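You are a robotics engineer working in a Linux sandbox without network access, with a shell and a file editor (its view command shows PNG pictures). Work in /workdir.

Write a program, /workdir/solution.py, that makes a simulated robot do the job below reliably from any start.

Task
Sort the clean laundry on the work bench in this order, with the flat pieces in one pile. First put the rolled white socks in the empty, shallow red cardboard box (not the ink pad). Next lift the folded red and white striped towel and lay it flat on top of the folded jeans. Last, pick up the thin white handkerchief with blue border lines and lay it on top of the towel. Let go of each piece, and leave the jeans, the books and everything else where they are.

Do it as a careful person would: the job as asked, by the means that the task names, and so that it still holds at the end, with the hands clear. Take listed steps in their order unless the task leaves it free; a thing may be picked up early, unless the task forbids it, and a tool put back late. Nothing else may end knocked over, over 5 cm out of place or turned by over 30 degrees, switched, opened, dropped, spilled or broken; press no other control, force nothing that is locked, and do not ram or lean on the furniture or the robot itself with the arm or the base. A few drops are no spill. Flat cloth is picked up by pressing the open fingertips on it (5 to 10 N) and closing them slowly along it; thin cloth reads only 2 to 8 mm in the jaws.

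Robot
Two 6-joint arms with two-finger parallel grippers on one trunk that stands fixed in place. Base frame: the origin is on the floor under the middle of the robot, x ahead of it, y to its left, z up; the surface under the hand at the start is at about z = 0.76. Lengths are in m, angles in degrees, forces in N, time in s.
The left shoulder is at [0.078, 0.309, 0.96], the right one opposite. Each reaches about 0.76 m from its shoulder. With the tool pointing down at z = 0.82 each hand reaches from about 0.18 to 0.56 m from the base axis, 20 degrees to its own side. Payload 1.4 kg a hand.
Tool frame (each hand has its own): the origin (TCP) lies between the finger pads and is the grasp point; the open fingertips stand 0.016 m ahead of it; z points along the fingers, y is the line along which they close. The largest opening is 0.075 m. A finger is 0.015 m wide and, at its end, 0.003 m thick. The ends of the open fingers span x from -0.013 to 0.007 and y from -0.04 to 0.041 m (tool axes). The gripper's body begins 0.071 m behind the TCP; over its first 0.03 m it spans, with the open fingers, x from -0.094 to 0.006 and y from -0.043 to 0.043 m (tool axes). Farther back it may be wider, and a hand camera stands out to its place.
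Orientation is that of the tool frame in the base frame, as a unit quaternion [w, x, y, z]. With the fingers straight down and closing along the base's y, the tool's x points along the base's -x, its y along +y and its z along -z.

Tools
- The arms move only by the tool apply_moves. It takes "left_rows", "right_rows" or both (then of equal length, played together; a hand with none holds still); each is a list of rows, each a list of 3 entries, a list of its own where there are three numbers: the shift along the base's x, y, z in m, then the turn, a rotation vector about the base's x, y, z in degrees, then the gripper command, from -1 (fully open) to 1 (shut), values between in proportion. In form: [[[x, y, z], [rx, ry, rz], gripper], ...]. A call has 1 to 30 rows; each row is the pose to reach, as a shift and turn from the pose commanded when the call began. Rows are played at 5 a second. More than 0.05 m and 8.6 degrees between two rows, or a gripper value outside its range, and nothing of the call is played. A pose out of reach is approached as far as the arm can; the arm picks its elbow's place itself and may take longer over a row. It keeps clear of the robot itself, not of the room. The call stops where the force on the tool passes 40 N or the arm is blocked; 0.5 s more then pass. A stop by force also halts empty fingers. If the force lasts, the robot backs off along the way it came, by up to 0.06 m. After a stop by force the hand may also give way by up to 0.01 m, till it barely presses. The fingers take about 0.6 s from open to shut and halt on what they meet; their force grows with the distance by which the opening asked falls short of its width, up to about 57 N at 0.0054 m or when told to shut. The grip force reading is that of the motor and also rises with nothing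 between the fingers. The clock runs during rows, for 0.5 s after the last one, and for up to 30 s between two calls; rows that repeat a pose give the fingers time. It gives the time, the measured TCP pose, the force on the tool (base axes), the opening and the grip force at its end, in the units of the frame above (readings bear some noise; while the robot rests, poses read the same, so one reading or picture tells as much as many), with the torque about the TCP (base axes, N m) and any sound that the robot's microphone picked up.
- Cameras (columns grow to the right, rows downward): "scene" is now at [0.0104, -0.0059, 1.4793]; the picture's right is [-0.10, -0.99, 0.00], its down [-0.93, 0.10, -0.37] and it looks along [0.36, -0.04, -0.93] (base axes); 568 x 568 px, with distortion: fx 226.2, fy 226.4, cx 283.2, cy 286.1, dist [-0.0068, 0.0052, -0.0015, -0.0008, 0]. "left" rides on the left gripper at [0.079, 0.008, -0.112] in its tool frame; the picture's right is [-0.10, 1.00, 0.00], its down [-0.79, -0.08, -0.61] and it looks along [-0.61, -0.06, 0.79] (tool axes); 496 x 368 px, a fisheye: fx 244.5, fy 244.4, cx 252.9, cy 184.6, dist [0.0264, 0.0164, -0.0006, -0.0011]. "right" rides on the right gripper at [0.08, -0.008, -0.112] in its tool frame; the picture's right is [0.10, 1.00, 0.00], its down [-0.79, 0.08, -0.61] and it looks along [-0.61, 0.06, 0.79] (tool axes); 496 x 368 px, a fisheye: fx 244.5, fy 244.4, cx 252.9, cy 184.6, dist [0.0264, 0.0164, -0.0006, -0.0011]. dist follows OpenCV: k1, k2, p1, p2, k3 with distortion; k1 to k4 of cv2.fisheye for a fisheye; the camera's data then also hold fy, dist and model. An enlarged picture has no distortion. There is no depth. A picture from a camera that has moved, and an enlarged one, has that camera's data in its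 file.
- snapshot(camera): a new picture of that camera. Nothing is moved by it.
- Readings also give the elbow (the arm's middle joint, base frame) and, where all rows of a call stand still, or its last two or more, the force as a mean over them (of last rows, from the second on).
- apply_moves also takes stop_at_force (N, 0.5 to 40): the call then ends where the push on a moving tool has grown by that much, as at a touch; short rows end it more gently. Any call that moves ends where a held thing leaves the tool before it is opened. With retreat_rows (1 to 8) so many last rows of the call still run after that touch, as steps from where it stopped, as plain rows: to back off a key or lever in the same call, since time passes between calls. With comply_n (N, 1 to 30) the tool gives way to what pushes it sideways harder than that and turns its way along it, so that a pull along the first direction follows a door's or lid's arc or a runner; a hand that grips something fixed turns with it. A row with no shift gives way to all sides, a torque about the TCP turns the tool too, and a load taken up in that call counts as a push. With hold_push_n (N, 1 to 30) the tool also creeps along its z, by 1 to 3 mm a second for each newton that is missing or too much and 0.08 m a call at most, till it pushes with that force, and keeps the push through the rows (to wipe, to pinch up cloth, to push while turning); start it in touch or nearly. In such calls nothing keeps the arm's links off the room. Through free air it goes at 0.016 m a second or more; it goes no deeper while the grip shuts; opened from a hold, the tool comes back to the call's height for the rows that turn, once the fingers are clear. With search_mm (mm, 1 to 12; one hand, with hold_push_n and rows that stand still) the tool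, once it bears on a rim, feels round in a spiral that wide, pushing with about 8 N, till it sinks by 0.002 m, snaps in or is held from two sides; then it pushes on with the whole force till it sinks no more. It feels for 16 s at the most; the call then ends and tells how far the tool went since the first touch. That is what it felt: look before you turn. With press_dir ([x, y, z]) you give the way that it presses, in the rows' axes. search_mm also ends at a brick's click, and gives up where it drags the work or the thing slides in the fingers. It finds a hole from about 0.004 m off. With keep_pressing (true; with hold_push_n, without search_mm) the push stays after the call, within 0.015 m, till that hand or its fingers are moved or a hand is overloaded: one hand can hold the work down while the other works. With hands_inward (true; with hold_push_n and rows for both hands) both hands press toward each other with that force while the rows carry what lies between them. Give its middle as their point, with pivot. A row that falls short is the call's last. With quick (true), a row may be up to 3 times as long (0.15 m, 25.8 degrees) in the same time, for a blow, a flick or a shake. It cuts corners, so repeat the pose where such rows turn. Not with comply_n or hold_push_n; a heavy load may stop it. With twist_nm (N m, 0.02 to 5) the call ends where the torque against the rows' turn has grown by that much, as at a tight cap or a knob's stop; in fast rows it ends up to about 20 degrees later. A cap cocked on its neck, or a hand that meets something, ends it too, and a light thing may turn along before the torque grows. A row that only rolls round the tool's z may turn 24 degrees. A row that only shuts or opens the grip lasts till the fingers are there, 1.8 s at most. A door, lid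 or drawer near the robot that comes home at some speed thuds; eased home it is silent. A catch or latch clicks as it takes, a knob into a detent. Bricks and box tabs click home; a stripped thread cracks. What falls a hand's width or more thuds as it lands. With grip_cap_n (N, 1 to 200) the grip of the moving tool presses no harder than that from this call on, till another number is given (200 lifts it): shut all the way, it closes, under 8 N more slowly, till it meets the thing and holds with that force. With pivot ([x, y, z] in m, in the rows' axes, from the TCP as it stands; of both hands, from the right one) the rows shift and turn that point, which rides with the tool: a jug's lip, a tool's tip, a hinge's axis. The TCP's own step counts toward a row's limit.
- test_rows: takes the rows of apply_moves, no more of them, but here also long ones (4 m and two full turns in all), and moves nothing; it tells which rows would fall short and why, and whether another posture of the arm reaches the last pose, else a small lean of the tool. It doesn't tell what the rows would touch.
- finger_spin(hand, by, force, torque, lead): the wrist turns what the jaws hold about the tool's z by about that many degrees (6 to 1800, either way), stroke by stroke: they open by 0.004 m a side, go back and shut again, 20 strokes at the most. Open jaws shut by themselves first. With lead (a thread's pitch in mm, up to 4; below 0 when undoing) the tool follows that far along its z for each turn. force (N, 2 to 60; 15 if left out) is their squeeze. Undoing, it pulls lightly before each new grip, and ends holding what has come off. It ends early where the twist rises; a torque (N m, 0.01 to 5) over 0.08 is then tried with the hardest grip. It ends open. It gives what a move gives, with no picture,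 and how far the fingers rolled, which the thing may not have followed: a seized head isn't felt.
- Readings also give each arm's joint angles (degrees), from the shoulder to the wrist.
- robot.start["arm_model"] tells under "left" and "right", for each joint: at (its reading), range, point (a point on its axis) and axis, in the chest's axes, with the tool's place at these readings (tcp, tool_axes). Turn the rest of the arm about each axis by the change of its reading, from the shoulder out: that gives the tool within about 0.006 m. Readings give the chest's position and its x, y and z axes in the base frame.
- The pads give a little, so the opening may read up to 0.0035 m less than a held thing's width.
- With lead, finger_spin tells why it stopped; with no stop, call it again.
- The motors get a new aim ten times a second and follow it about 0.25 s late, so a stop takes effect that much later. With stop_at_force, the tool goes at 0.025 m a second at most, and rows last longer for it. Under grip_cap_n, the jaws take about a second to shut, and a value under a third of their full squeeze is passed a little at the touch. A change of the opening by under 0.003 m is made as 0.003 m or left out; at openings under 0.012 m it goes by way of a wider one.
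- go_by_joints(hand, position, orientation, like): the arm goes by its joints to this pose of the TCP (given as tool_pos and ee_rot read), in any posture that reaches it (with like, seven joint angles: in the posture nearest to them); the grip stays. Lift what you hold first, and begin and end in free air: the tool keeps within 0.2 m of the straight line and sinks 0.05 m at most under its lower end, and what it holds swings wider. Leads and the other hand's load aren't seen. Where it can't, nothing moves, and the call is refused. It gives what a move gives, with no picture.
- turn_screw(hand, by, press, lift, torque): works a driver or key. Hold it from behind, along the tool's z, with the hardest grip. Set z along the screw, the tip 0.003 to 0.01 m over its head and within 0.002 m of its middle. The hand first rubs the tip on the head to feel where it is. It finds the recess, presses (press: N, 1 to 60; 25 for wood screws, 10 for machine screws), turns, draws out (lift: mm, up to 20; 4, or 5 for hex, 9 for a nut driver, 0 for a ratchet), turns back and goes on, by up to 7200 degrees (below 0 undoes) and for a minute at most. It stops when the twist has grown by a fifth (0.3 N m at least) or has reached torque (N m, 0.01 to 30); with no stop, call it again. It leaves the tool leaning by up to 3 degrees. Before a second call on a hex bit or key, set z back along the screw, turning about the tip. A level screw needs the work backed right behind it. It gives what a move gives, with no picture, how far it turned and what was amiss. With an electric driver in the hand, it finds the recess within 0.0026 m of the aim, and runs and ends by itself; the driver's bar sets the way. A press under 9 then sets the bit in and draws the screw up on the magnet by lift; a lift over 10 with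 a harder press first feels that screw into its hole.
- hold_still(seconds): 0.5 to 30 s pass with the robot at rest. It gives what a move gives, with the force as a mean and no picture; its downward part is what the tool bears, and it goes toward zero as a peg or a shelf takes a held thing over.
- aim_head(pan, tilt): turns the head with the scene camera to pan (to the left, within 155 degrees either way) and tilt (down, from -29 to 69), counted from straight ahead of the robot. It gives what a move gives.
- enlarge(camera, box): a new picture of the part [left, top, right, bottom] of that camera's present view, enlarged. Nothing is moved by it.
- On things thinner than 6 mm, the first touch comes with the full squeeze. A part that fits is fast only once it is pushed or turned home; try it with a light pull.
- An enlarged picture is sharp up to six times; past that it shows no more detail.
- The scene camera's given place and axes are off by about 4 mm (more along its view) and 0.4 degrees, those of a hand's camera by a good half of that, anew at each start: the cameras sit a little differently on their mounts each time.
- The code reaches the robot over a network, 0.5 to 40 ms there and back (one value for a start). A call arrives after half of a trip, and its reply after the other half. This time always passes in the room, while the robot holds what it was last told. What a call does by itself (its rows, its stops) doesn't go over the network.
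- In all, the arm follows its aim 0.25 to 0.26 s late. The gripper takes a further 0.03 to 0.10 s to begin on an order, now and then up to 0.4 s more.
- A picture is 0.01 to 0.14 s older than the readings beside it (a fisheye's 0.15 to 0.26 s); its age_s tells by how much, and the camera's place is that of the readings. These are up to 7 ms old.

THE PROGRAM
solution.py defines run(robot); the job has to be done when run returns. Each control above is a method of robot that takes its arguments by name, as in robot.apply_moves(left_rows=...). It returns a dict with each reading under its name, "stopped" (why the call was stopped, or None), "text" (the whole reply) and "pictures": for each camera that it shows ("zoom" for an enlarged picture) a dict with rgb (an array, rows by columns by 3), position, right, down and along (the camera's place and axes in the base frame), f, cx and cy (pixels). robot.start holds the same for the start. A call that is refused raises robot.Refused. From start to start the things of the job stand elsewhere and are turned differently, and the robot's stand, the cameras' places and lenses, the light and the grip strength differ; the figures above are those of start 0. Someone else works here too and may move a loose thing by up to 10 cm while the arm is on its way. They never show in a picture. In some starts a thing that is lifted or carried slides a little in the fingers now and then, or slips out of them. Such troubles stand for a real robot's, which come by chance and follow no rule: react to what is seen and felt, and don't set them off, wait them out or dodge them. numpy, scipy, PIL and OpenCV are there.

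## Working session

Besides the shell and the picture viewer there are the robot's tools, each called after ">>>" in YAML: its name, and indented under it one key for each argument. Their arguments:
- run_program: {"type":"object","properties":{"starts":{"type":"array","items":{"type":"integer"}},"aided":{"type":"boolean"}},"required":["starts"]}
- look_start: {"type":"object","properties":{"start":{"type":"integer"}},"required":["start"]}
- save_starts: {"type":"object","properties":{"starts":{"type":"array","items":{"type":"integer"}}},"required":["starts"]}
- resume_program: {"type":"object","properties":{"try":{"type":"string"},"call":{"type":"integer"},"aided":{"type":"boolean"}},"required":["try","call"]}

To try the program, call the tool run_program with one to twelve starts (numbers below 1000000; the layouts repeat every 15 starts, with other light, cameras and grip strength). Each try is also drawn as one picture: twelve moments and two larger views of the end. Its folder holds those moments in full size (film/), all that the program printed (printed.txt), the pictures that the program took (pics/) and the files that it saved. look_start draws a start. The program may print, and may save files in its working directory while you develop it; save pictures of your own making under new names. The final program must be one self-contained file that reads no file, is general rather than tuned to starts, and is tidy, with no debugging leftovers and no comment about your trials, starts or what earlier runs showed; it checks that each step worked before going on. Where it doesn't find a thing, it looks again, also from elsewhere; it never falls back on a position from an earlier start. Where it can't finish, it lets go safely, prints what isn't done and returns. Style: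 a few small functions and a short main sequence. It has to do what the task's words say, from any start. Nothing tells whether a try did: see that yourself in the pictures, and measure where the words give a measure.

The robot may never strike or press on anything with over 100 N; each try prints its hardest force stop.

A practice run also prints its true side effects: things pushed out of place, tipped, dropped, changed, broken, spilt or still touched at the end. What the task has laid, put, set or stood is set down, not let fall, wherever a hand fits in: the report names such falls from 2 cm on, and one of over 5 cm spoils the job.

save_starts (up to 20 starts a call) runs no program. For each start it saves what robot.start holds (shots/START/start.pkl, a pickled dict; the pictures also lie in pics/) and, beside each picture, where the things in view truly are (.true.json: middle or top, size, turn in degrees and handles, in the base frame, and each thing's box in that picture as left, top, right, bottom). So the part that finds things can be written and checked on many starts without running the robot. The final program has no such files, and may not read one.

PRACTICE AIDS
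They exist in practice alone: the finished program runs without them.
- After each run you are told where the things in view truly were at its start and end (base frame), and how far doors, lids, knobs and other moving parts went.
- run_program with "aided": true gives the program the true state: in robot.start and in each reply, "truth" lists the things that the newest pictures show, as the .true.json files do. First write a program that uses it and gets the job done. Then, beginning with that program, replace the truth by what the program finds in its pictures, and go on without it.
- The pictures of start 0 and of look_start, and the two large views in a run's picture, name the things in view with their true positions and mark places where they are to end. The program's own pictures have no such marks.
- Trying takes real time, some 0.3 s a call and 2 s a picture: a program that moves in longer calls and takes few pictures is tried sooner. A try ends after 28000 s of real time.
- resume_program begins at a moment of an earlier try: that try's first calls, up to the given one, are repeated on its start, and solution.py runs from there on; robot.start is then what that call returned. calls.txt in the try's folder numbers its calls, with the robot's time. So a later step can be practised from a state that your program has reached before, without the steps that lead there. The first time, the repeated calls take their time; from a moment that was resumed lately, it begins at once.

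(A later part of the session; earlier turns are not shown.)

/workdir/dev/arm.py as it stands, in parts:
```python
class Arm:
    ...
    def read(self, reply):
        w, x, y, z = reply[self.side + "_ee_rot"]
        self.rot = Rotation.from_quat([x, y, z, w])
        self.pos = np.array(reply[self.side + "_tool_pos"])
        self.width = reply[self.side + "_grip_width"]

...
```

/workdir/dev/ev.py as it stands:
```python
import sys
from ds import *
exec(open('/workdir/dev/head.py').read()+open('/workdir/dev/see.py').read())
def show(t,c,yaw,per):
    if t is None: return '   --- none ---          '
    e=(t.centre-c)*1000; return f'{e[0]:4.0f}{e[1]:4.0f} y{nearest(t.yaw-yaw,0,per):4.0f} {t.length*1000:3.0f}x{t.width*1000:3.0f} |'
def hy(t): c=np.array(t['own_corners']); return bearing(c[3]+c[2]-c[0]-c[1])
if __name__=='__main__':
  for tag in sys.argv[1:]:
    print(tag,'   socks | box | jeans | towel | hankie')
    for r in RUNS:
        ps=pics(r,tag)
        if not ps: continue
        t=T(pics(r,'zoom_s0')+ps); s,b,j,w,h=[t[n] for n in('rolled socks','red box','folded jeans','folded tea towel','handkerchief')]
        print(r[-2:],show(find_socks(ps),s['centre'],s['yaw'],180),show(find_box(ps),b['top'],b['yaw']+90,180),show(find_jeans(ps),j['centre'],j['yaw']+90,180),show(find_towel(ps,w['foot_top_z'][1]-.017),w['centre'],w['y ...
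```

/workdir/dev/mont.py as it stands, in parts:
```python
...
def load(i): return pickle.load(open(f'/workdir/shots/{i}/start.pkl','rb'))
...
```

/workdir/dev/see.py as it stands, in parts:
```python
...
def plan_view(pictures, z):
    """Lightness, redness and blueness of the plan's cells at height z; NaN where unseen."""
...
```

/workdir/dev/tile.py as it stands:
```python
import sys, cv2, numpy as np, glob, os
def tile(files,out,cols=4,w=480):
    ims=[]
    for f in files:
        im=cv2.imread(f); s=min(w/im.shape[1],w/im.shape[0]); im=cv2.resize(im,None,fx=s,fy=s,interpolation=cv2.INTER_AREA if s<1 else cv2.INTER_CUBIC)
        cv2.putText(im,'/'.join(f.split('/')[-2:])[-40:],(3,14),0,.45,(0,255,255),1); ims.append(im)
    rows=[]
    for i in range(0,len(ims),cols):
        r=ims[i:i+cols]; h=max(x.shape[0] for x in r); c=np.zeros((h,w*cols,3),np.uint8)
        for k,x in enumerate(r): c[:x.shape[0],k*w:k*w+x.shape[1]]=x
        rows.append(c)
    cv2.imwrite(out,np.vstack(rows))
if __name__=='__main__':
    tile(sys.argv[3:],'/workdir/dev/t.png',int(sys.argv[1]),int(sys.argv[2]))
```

View /workdir/dev/t.png

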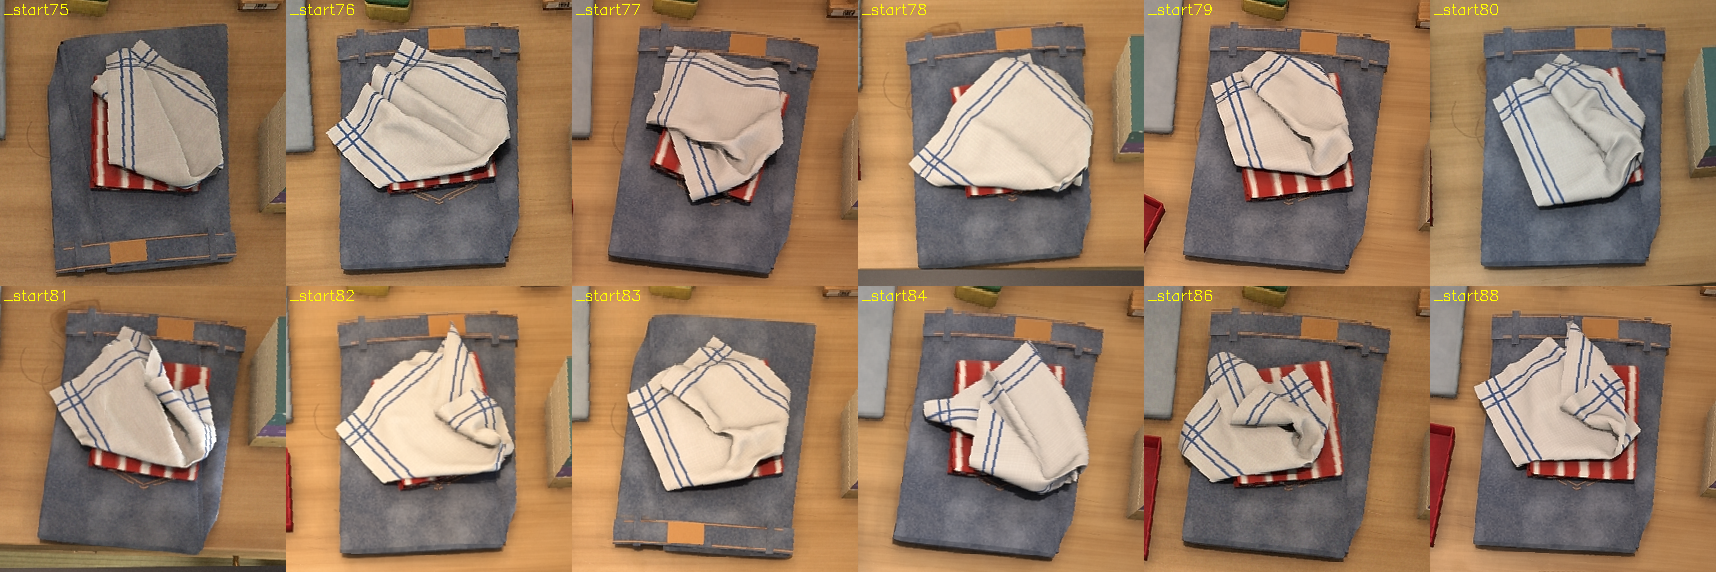

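```bash
cd /workdir/runs; sed -n 3,50p 019_start75/log.txt | cut -c1-150 | grep -v "!"; ls 019_start75 | grep png | head -20 | tr '\n' ' '; python3 ../dev/tile.py 4 440 $(ls 019_start75/[01]*socks.png | head -12)
```

```text
   pic 01_zoom_socks
   pic 02_zoom_socks
    find_socks (array([0.378, 0.407, 0.79 ]), 41, 0.119, 0.059)
    find_box (array([0.369, 0.214, 0.786]), 108, 0.169, 0.121)
t=7.4 l n=6 d=[ 0.158 -0.093 -0.1  ] g=-1.0 -> [0.373 0.407 0.92 ] F[-6.4, -1.5, -1.1] w=0.075 q[-21, 23, 0, 90, 66, 89, 19]
t=8.1 l n=1 d=[ 0.005  0.001 -0.   ] g=-1.0 -> [0.378 0.407 0.92 ] F[-5.0, -1.1, -0.6] w=0.075 q[-21, 24, 0, 89, 66, 89, 19]
   pic 03_left_socks
    find_socks (array([0.376, 0.392, 0.79 ]), 39, 0.101, 0.06)
t=9.2 l n=2 d=[-0.002 -0.015 -0.06 ] g=-1.0 -> [0.382 0.395 0.863] F[0.5, 1.5, 2.2] w=0.075 q[-18, 26, 0, 98, 53, 90, 20]
t=9.9 l n=1 d=[-0.006 -0.003 -0.003] g=-1.0 -> [0.376 0.391 0.859] F[2.0, 0.9, 1.2] w=0.075 q[-18, 26, 0, 99, 53, 90, 20]
   pic 04_left_socks
    find_socks (array([0.345, 0.671, 0.79 ]), 0, 0.116, 0.056)
t=12.4 l n=9 d=[-0.031  0.28   0.001] g=-1.0 -> [0.345 0.668 0.861] F[-9.4, -11.3, -1.3] w=0.075 q[-48, 56, 0, 47, 75, 90, -47]
t=13.2 l n=1 d=[-0.001  0.003 -0.001] g=-1.0 -> [0.345 0.671 0.86 ] F[-5.4, -7.8, -0.9] w=0.075 q[-48, 58, 0, 45, 76, 90, -48]
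   pic 05_left_socks
    find_socks (array([0.338, 0.421, 0.79 ]), 90, 0.128, 0.07)
t=16.4 l n=13 d=[-0.007 -0.25   0.001] g=-1.0 -> [0.336 0.423 0.856] F[4.4, 3.1, 0.7] w=0.075 q[-31, 17, 0, 113, 48, 89, 58]
t=17.2 l n=1 d=[ 0.002 -0.002  0.004] g=-1.0 -> [0.336 0.419 0.857] F[-0.8, 0.5, -2.8] w=0.075 q[-30, 17, 0, 113, 49, 89, 59]
   pic 06_left_socks
    find_socks None
   pic 07_zoom_socks
   pic 08_zoom_socks
    find_socks (array([0.503, 0.551, 0.79 ]), 6, 0.106, 0.06)
t=20.1 l n=12 d=[0.167 0.132 0.003] g=-1.0 -> [0.475 0.53  0.869] F[3.9, 3.4, 1.1] w=0.075 q[-28, 69, 0, 21, 87, 89, -6] 
t=20.8 l n=3 d=[ 0.028  0.021 -0.008] g=-1.0 -> [0.474 0.53  0.863] F[1.6, 1.5, 0.0] w=0.075 q[-28, 69, 0, 22, 87, 89, -7] 
   pic 09_left_socks
    find_socks None
   pic 10_zoom_socks
   pic 11_zoom_socks
    find_socks None
t=22.1 l n=6 d=[ 0.028  0.021 -0.073] g=-1.0 -> [0.479 0.535 0.849] F[-1.8, -1.0, -0.1] w=0.075 q[-28, 73, 0, 18, 87, 89, -11] 
t=22.8 l n=2 d=[ 0.023  0.016 -0.058] g=-1.0 -> [0.483 0.535 0.838] F[-1.4, -1.3, 1.0] w=0.075 q[-28, 75, 0, 16, 87, 89, -12] 
t=27.1 l n=6 d=[0. 0. 0.] g=1.0 -> [0.481 0.536 0.836] F[-0.4, -0.7, 1.1] w=0.0006 q[-28, 75, 0, 16, 87, 89, -13]
t=27.8 l n=5 d=[-0.017 -0.01   0.144] g=1.0 -> [0.477 0.533 0.844] F[2.0, 0.6, -2.1] w=0.0006 q[-28, 74, 0, 16, 88, 89, -13] 
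t=29.8 l n=7 d=[-0.257 -0.033  0.176] g=-1.0 -> [0.224 0.501 1.028] F[1.2, -2.0, -3.1] w=0.075 q[-50, -4, 0, 97, 74, 87, -14]
   pic 12_zoom_socks
   pic 13_zoom_socks
    find_socks (array([0.338, 0.491, 0.79 ]), 85, 0.096, 0.055)
    find_box (array([0.369, 0.214, 0.786]), 108, 0.169, 0.121)
t=33.3 l n=8 d=[ 0.115 -0.01  -0.108] g=-1.0 -> [0.333 0.489 0.923] F[-1.4, -0.4, -0.2] w=0.075 q[-40, 20, 0, 93, 66, 89, 44]
t=34.1 l n=1 d=[ 0.006  0.002 -0.003] g=-1.0 -> [0.339 0.492 0.92 ] F[-4.2, -4.0, -1.0] w=0.075 q[-40, 22, 0, 91, 66, 89, 45]
   pic 14_left_socks
    find_socks (array([0.334, 0.463, 0.79 ]), 90, 0.096, 0.054)
01_zoom_socks.png 02_zoom_socks.png 03_left_socks.png 04_left_socks.png 05_left_socks.png 06_left_socks.png 07_zoom_socks.png 08_zoom_socks.png 09_left_socks.png 10_zoom_socks.png 11_zoom_socks.png 12_zoom_socks.png 13_zoom_socks.png 14_left_socks.png 15_left_socks.png 16_zoom_socks.png 17_zoom_socks.png 18_zoom_socks.png 19_zoom_socks.png 20_zoom_towel.png 
```

View /workdir/dev/t.png

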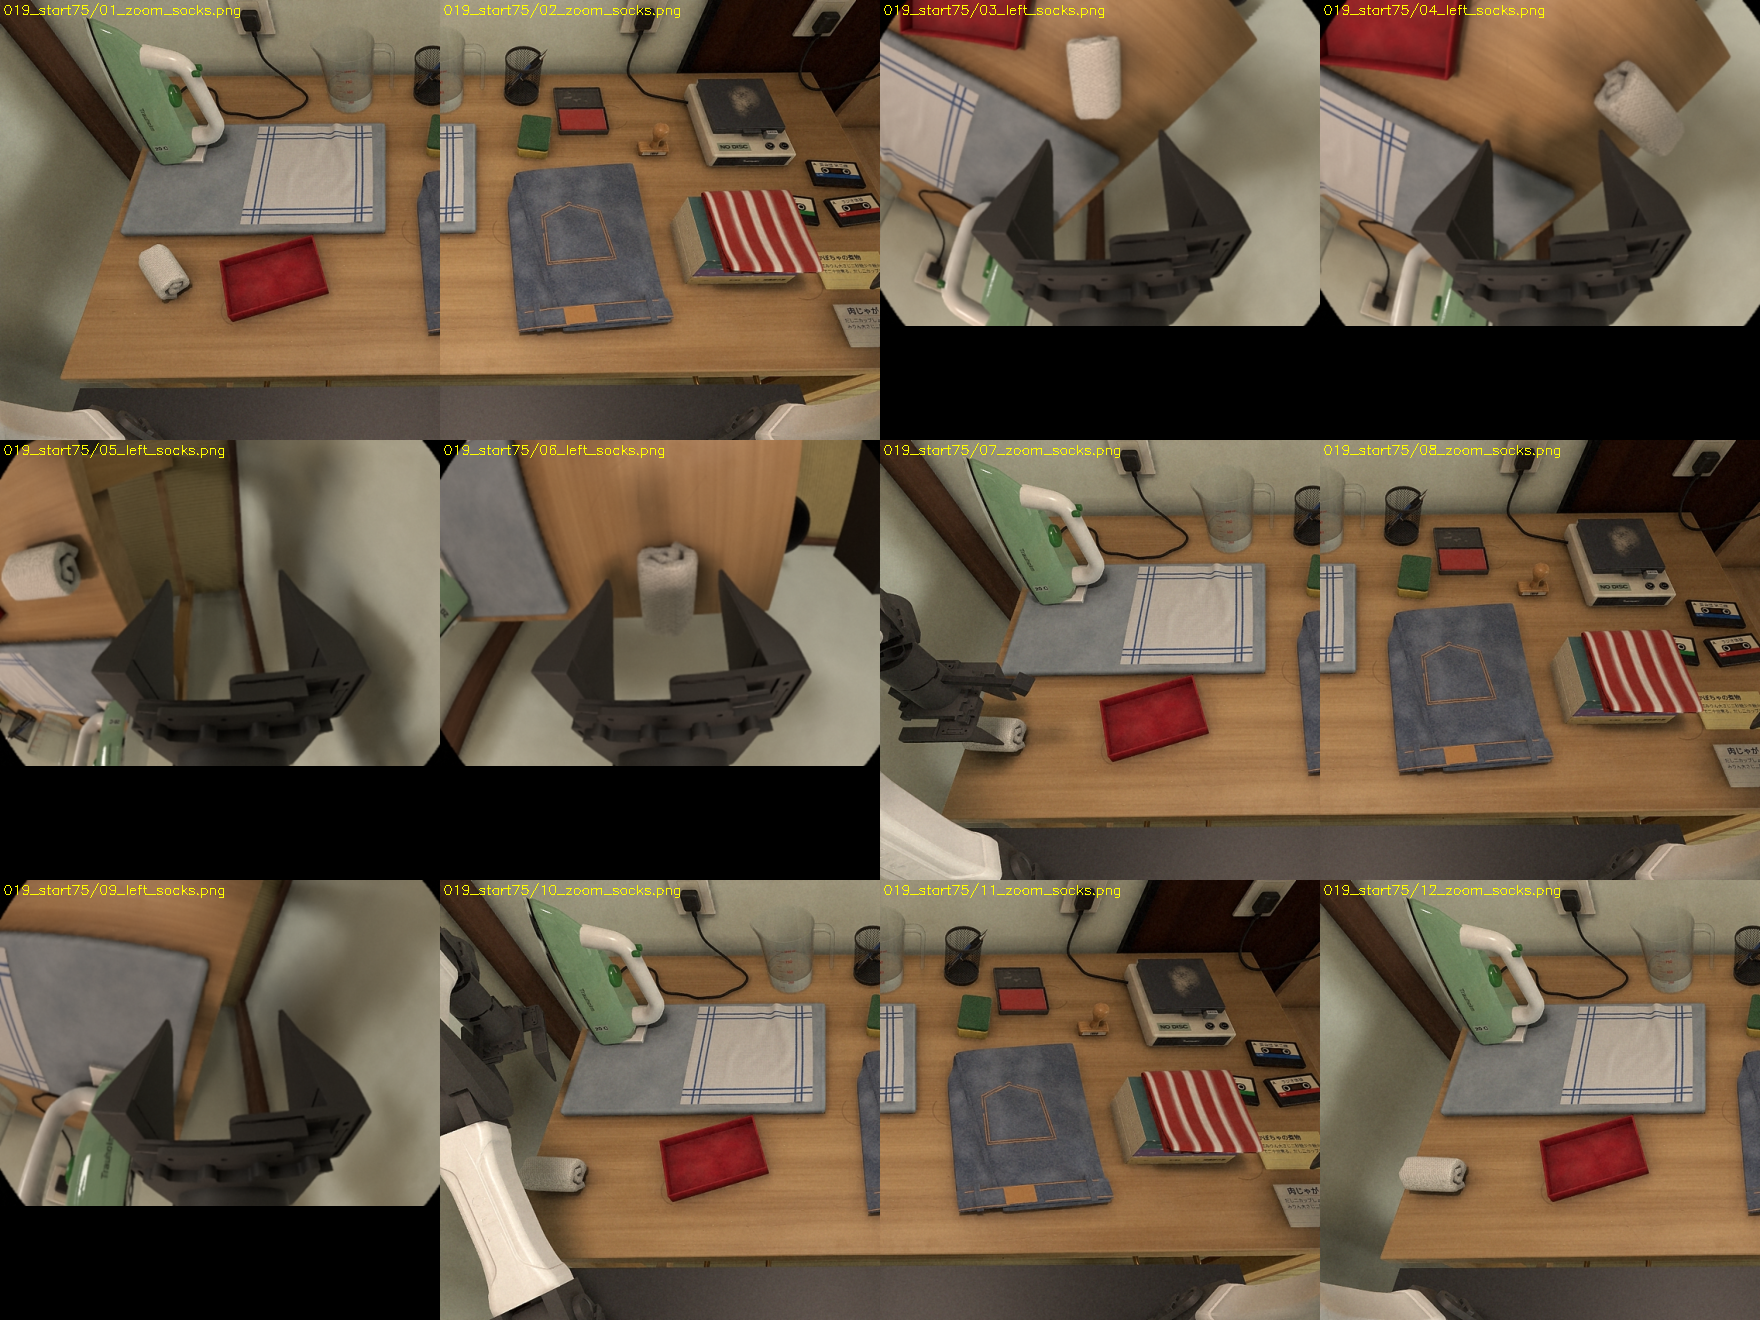

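```bash
cd /workdir/dev; cat ds.py; cat ev2.py; cat > v1.py <<'E'
import pickle,sys
for f in ('head','see'): exec(open(f'/workdir/dev/{f}.py').read())
rows=[]
for n in ('04_left','06_left','14_left','15_left','12_zoom'):
    f=f'../runs/019_start75/{n}_socks'; p=pickle.load(open(f+'.pkl','rb')); p['rgb']=cv2.imread(f+'.png')[...,::-1]
    l,r,b=plan_view([p],.79); sl=(slice(480,680),slice(20,220))
    ims=[cv2.applyColorMap(np.uint8(np.clip(np.nan_to_num((x-lo)/(hi-lo)),0,1)*255),cv2.COLORMAP_TURBO)[sl] for x,lo,hi in((l,-1,1),(r-b,-.2,.6),(r,-.15,.25),(r+b,-.3,.1))]
    rows.append(np.vstack(ims))
cv2.imwrite('t.png',cv2.resize(np.hstack(rows),None,fx=1.2,fy=1.2))
E
python3 v1.py
```

```text
import pickle, glob, cv2, numpy as np, os
def pic(f):
    p=pickle.load(open(f[:-4]+'.pkl','rb')); p['rgb']=cv2.imread(f[:-4]+'.png')[...,::-1].copy(); p['file']=f; return p
def pics(run,pat): return [pic(f) for f in sorted(glob.glob(f'{run}/*{pat}*.png')) if os.path.exists(f[:-4]+'.pkl')]
def T(ps):
    d={}
    for p in ps:
        for t in p.get('truth') or []: d[t['name']]=t
    return d
RUNS=sorted(glob.glob('/workdir/runs/009_*'))+['/workdir/runs/008_start15','/workdir/runs/008_start18']
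def sheet(ims,cols,out='/workdir/dev/t.png'):
    h=max(i.shape[0] for i in ims); w=max(i.shape[1] for i in ims); R=(len(ims)+cols-1)//cols
    S=np.zeros((R*h,cols*w,3),np.uint8)
    for k,i in enumerate(ims):
        if i.ndim==2: i=np.dstack([i]*3)
        S[k//cols*h:k//cols*h+i.shape[0],k%cols*w:k%cols*w+i.shape[1]]=i
    cv2.imwrite(out,S[...,::-1])
from ev import *
for r in RUNS:
    t=T(pics(r,'zoom_s0')); s=t['rolled socks']; b=t['red box']
    e=T(pics(r,'zoom_s1'))['rolled socks']
    print(r[-2:],*[show(find_socks([p]),s['centre'],s['yaw'],180) for p in pics(r,'left_socks')],*[show(find_box([p]),b['top'],b['yaw']+90,180) for p in pics(r,'_box')],np.round((np.array(e['centre'])-b['top'])[:2]*1000))
```

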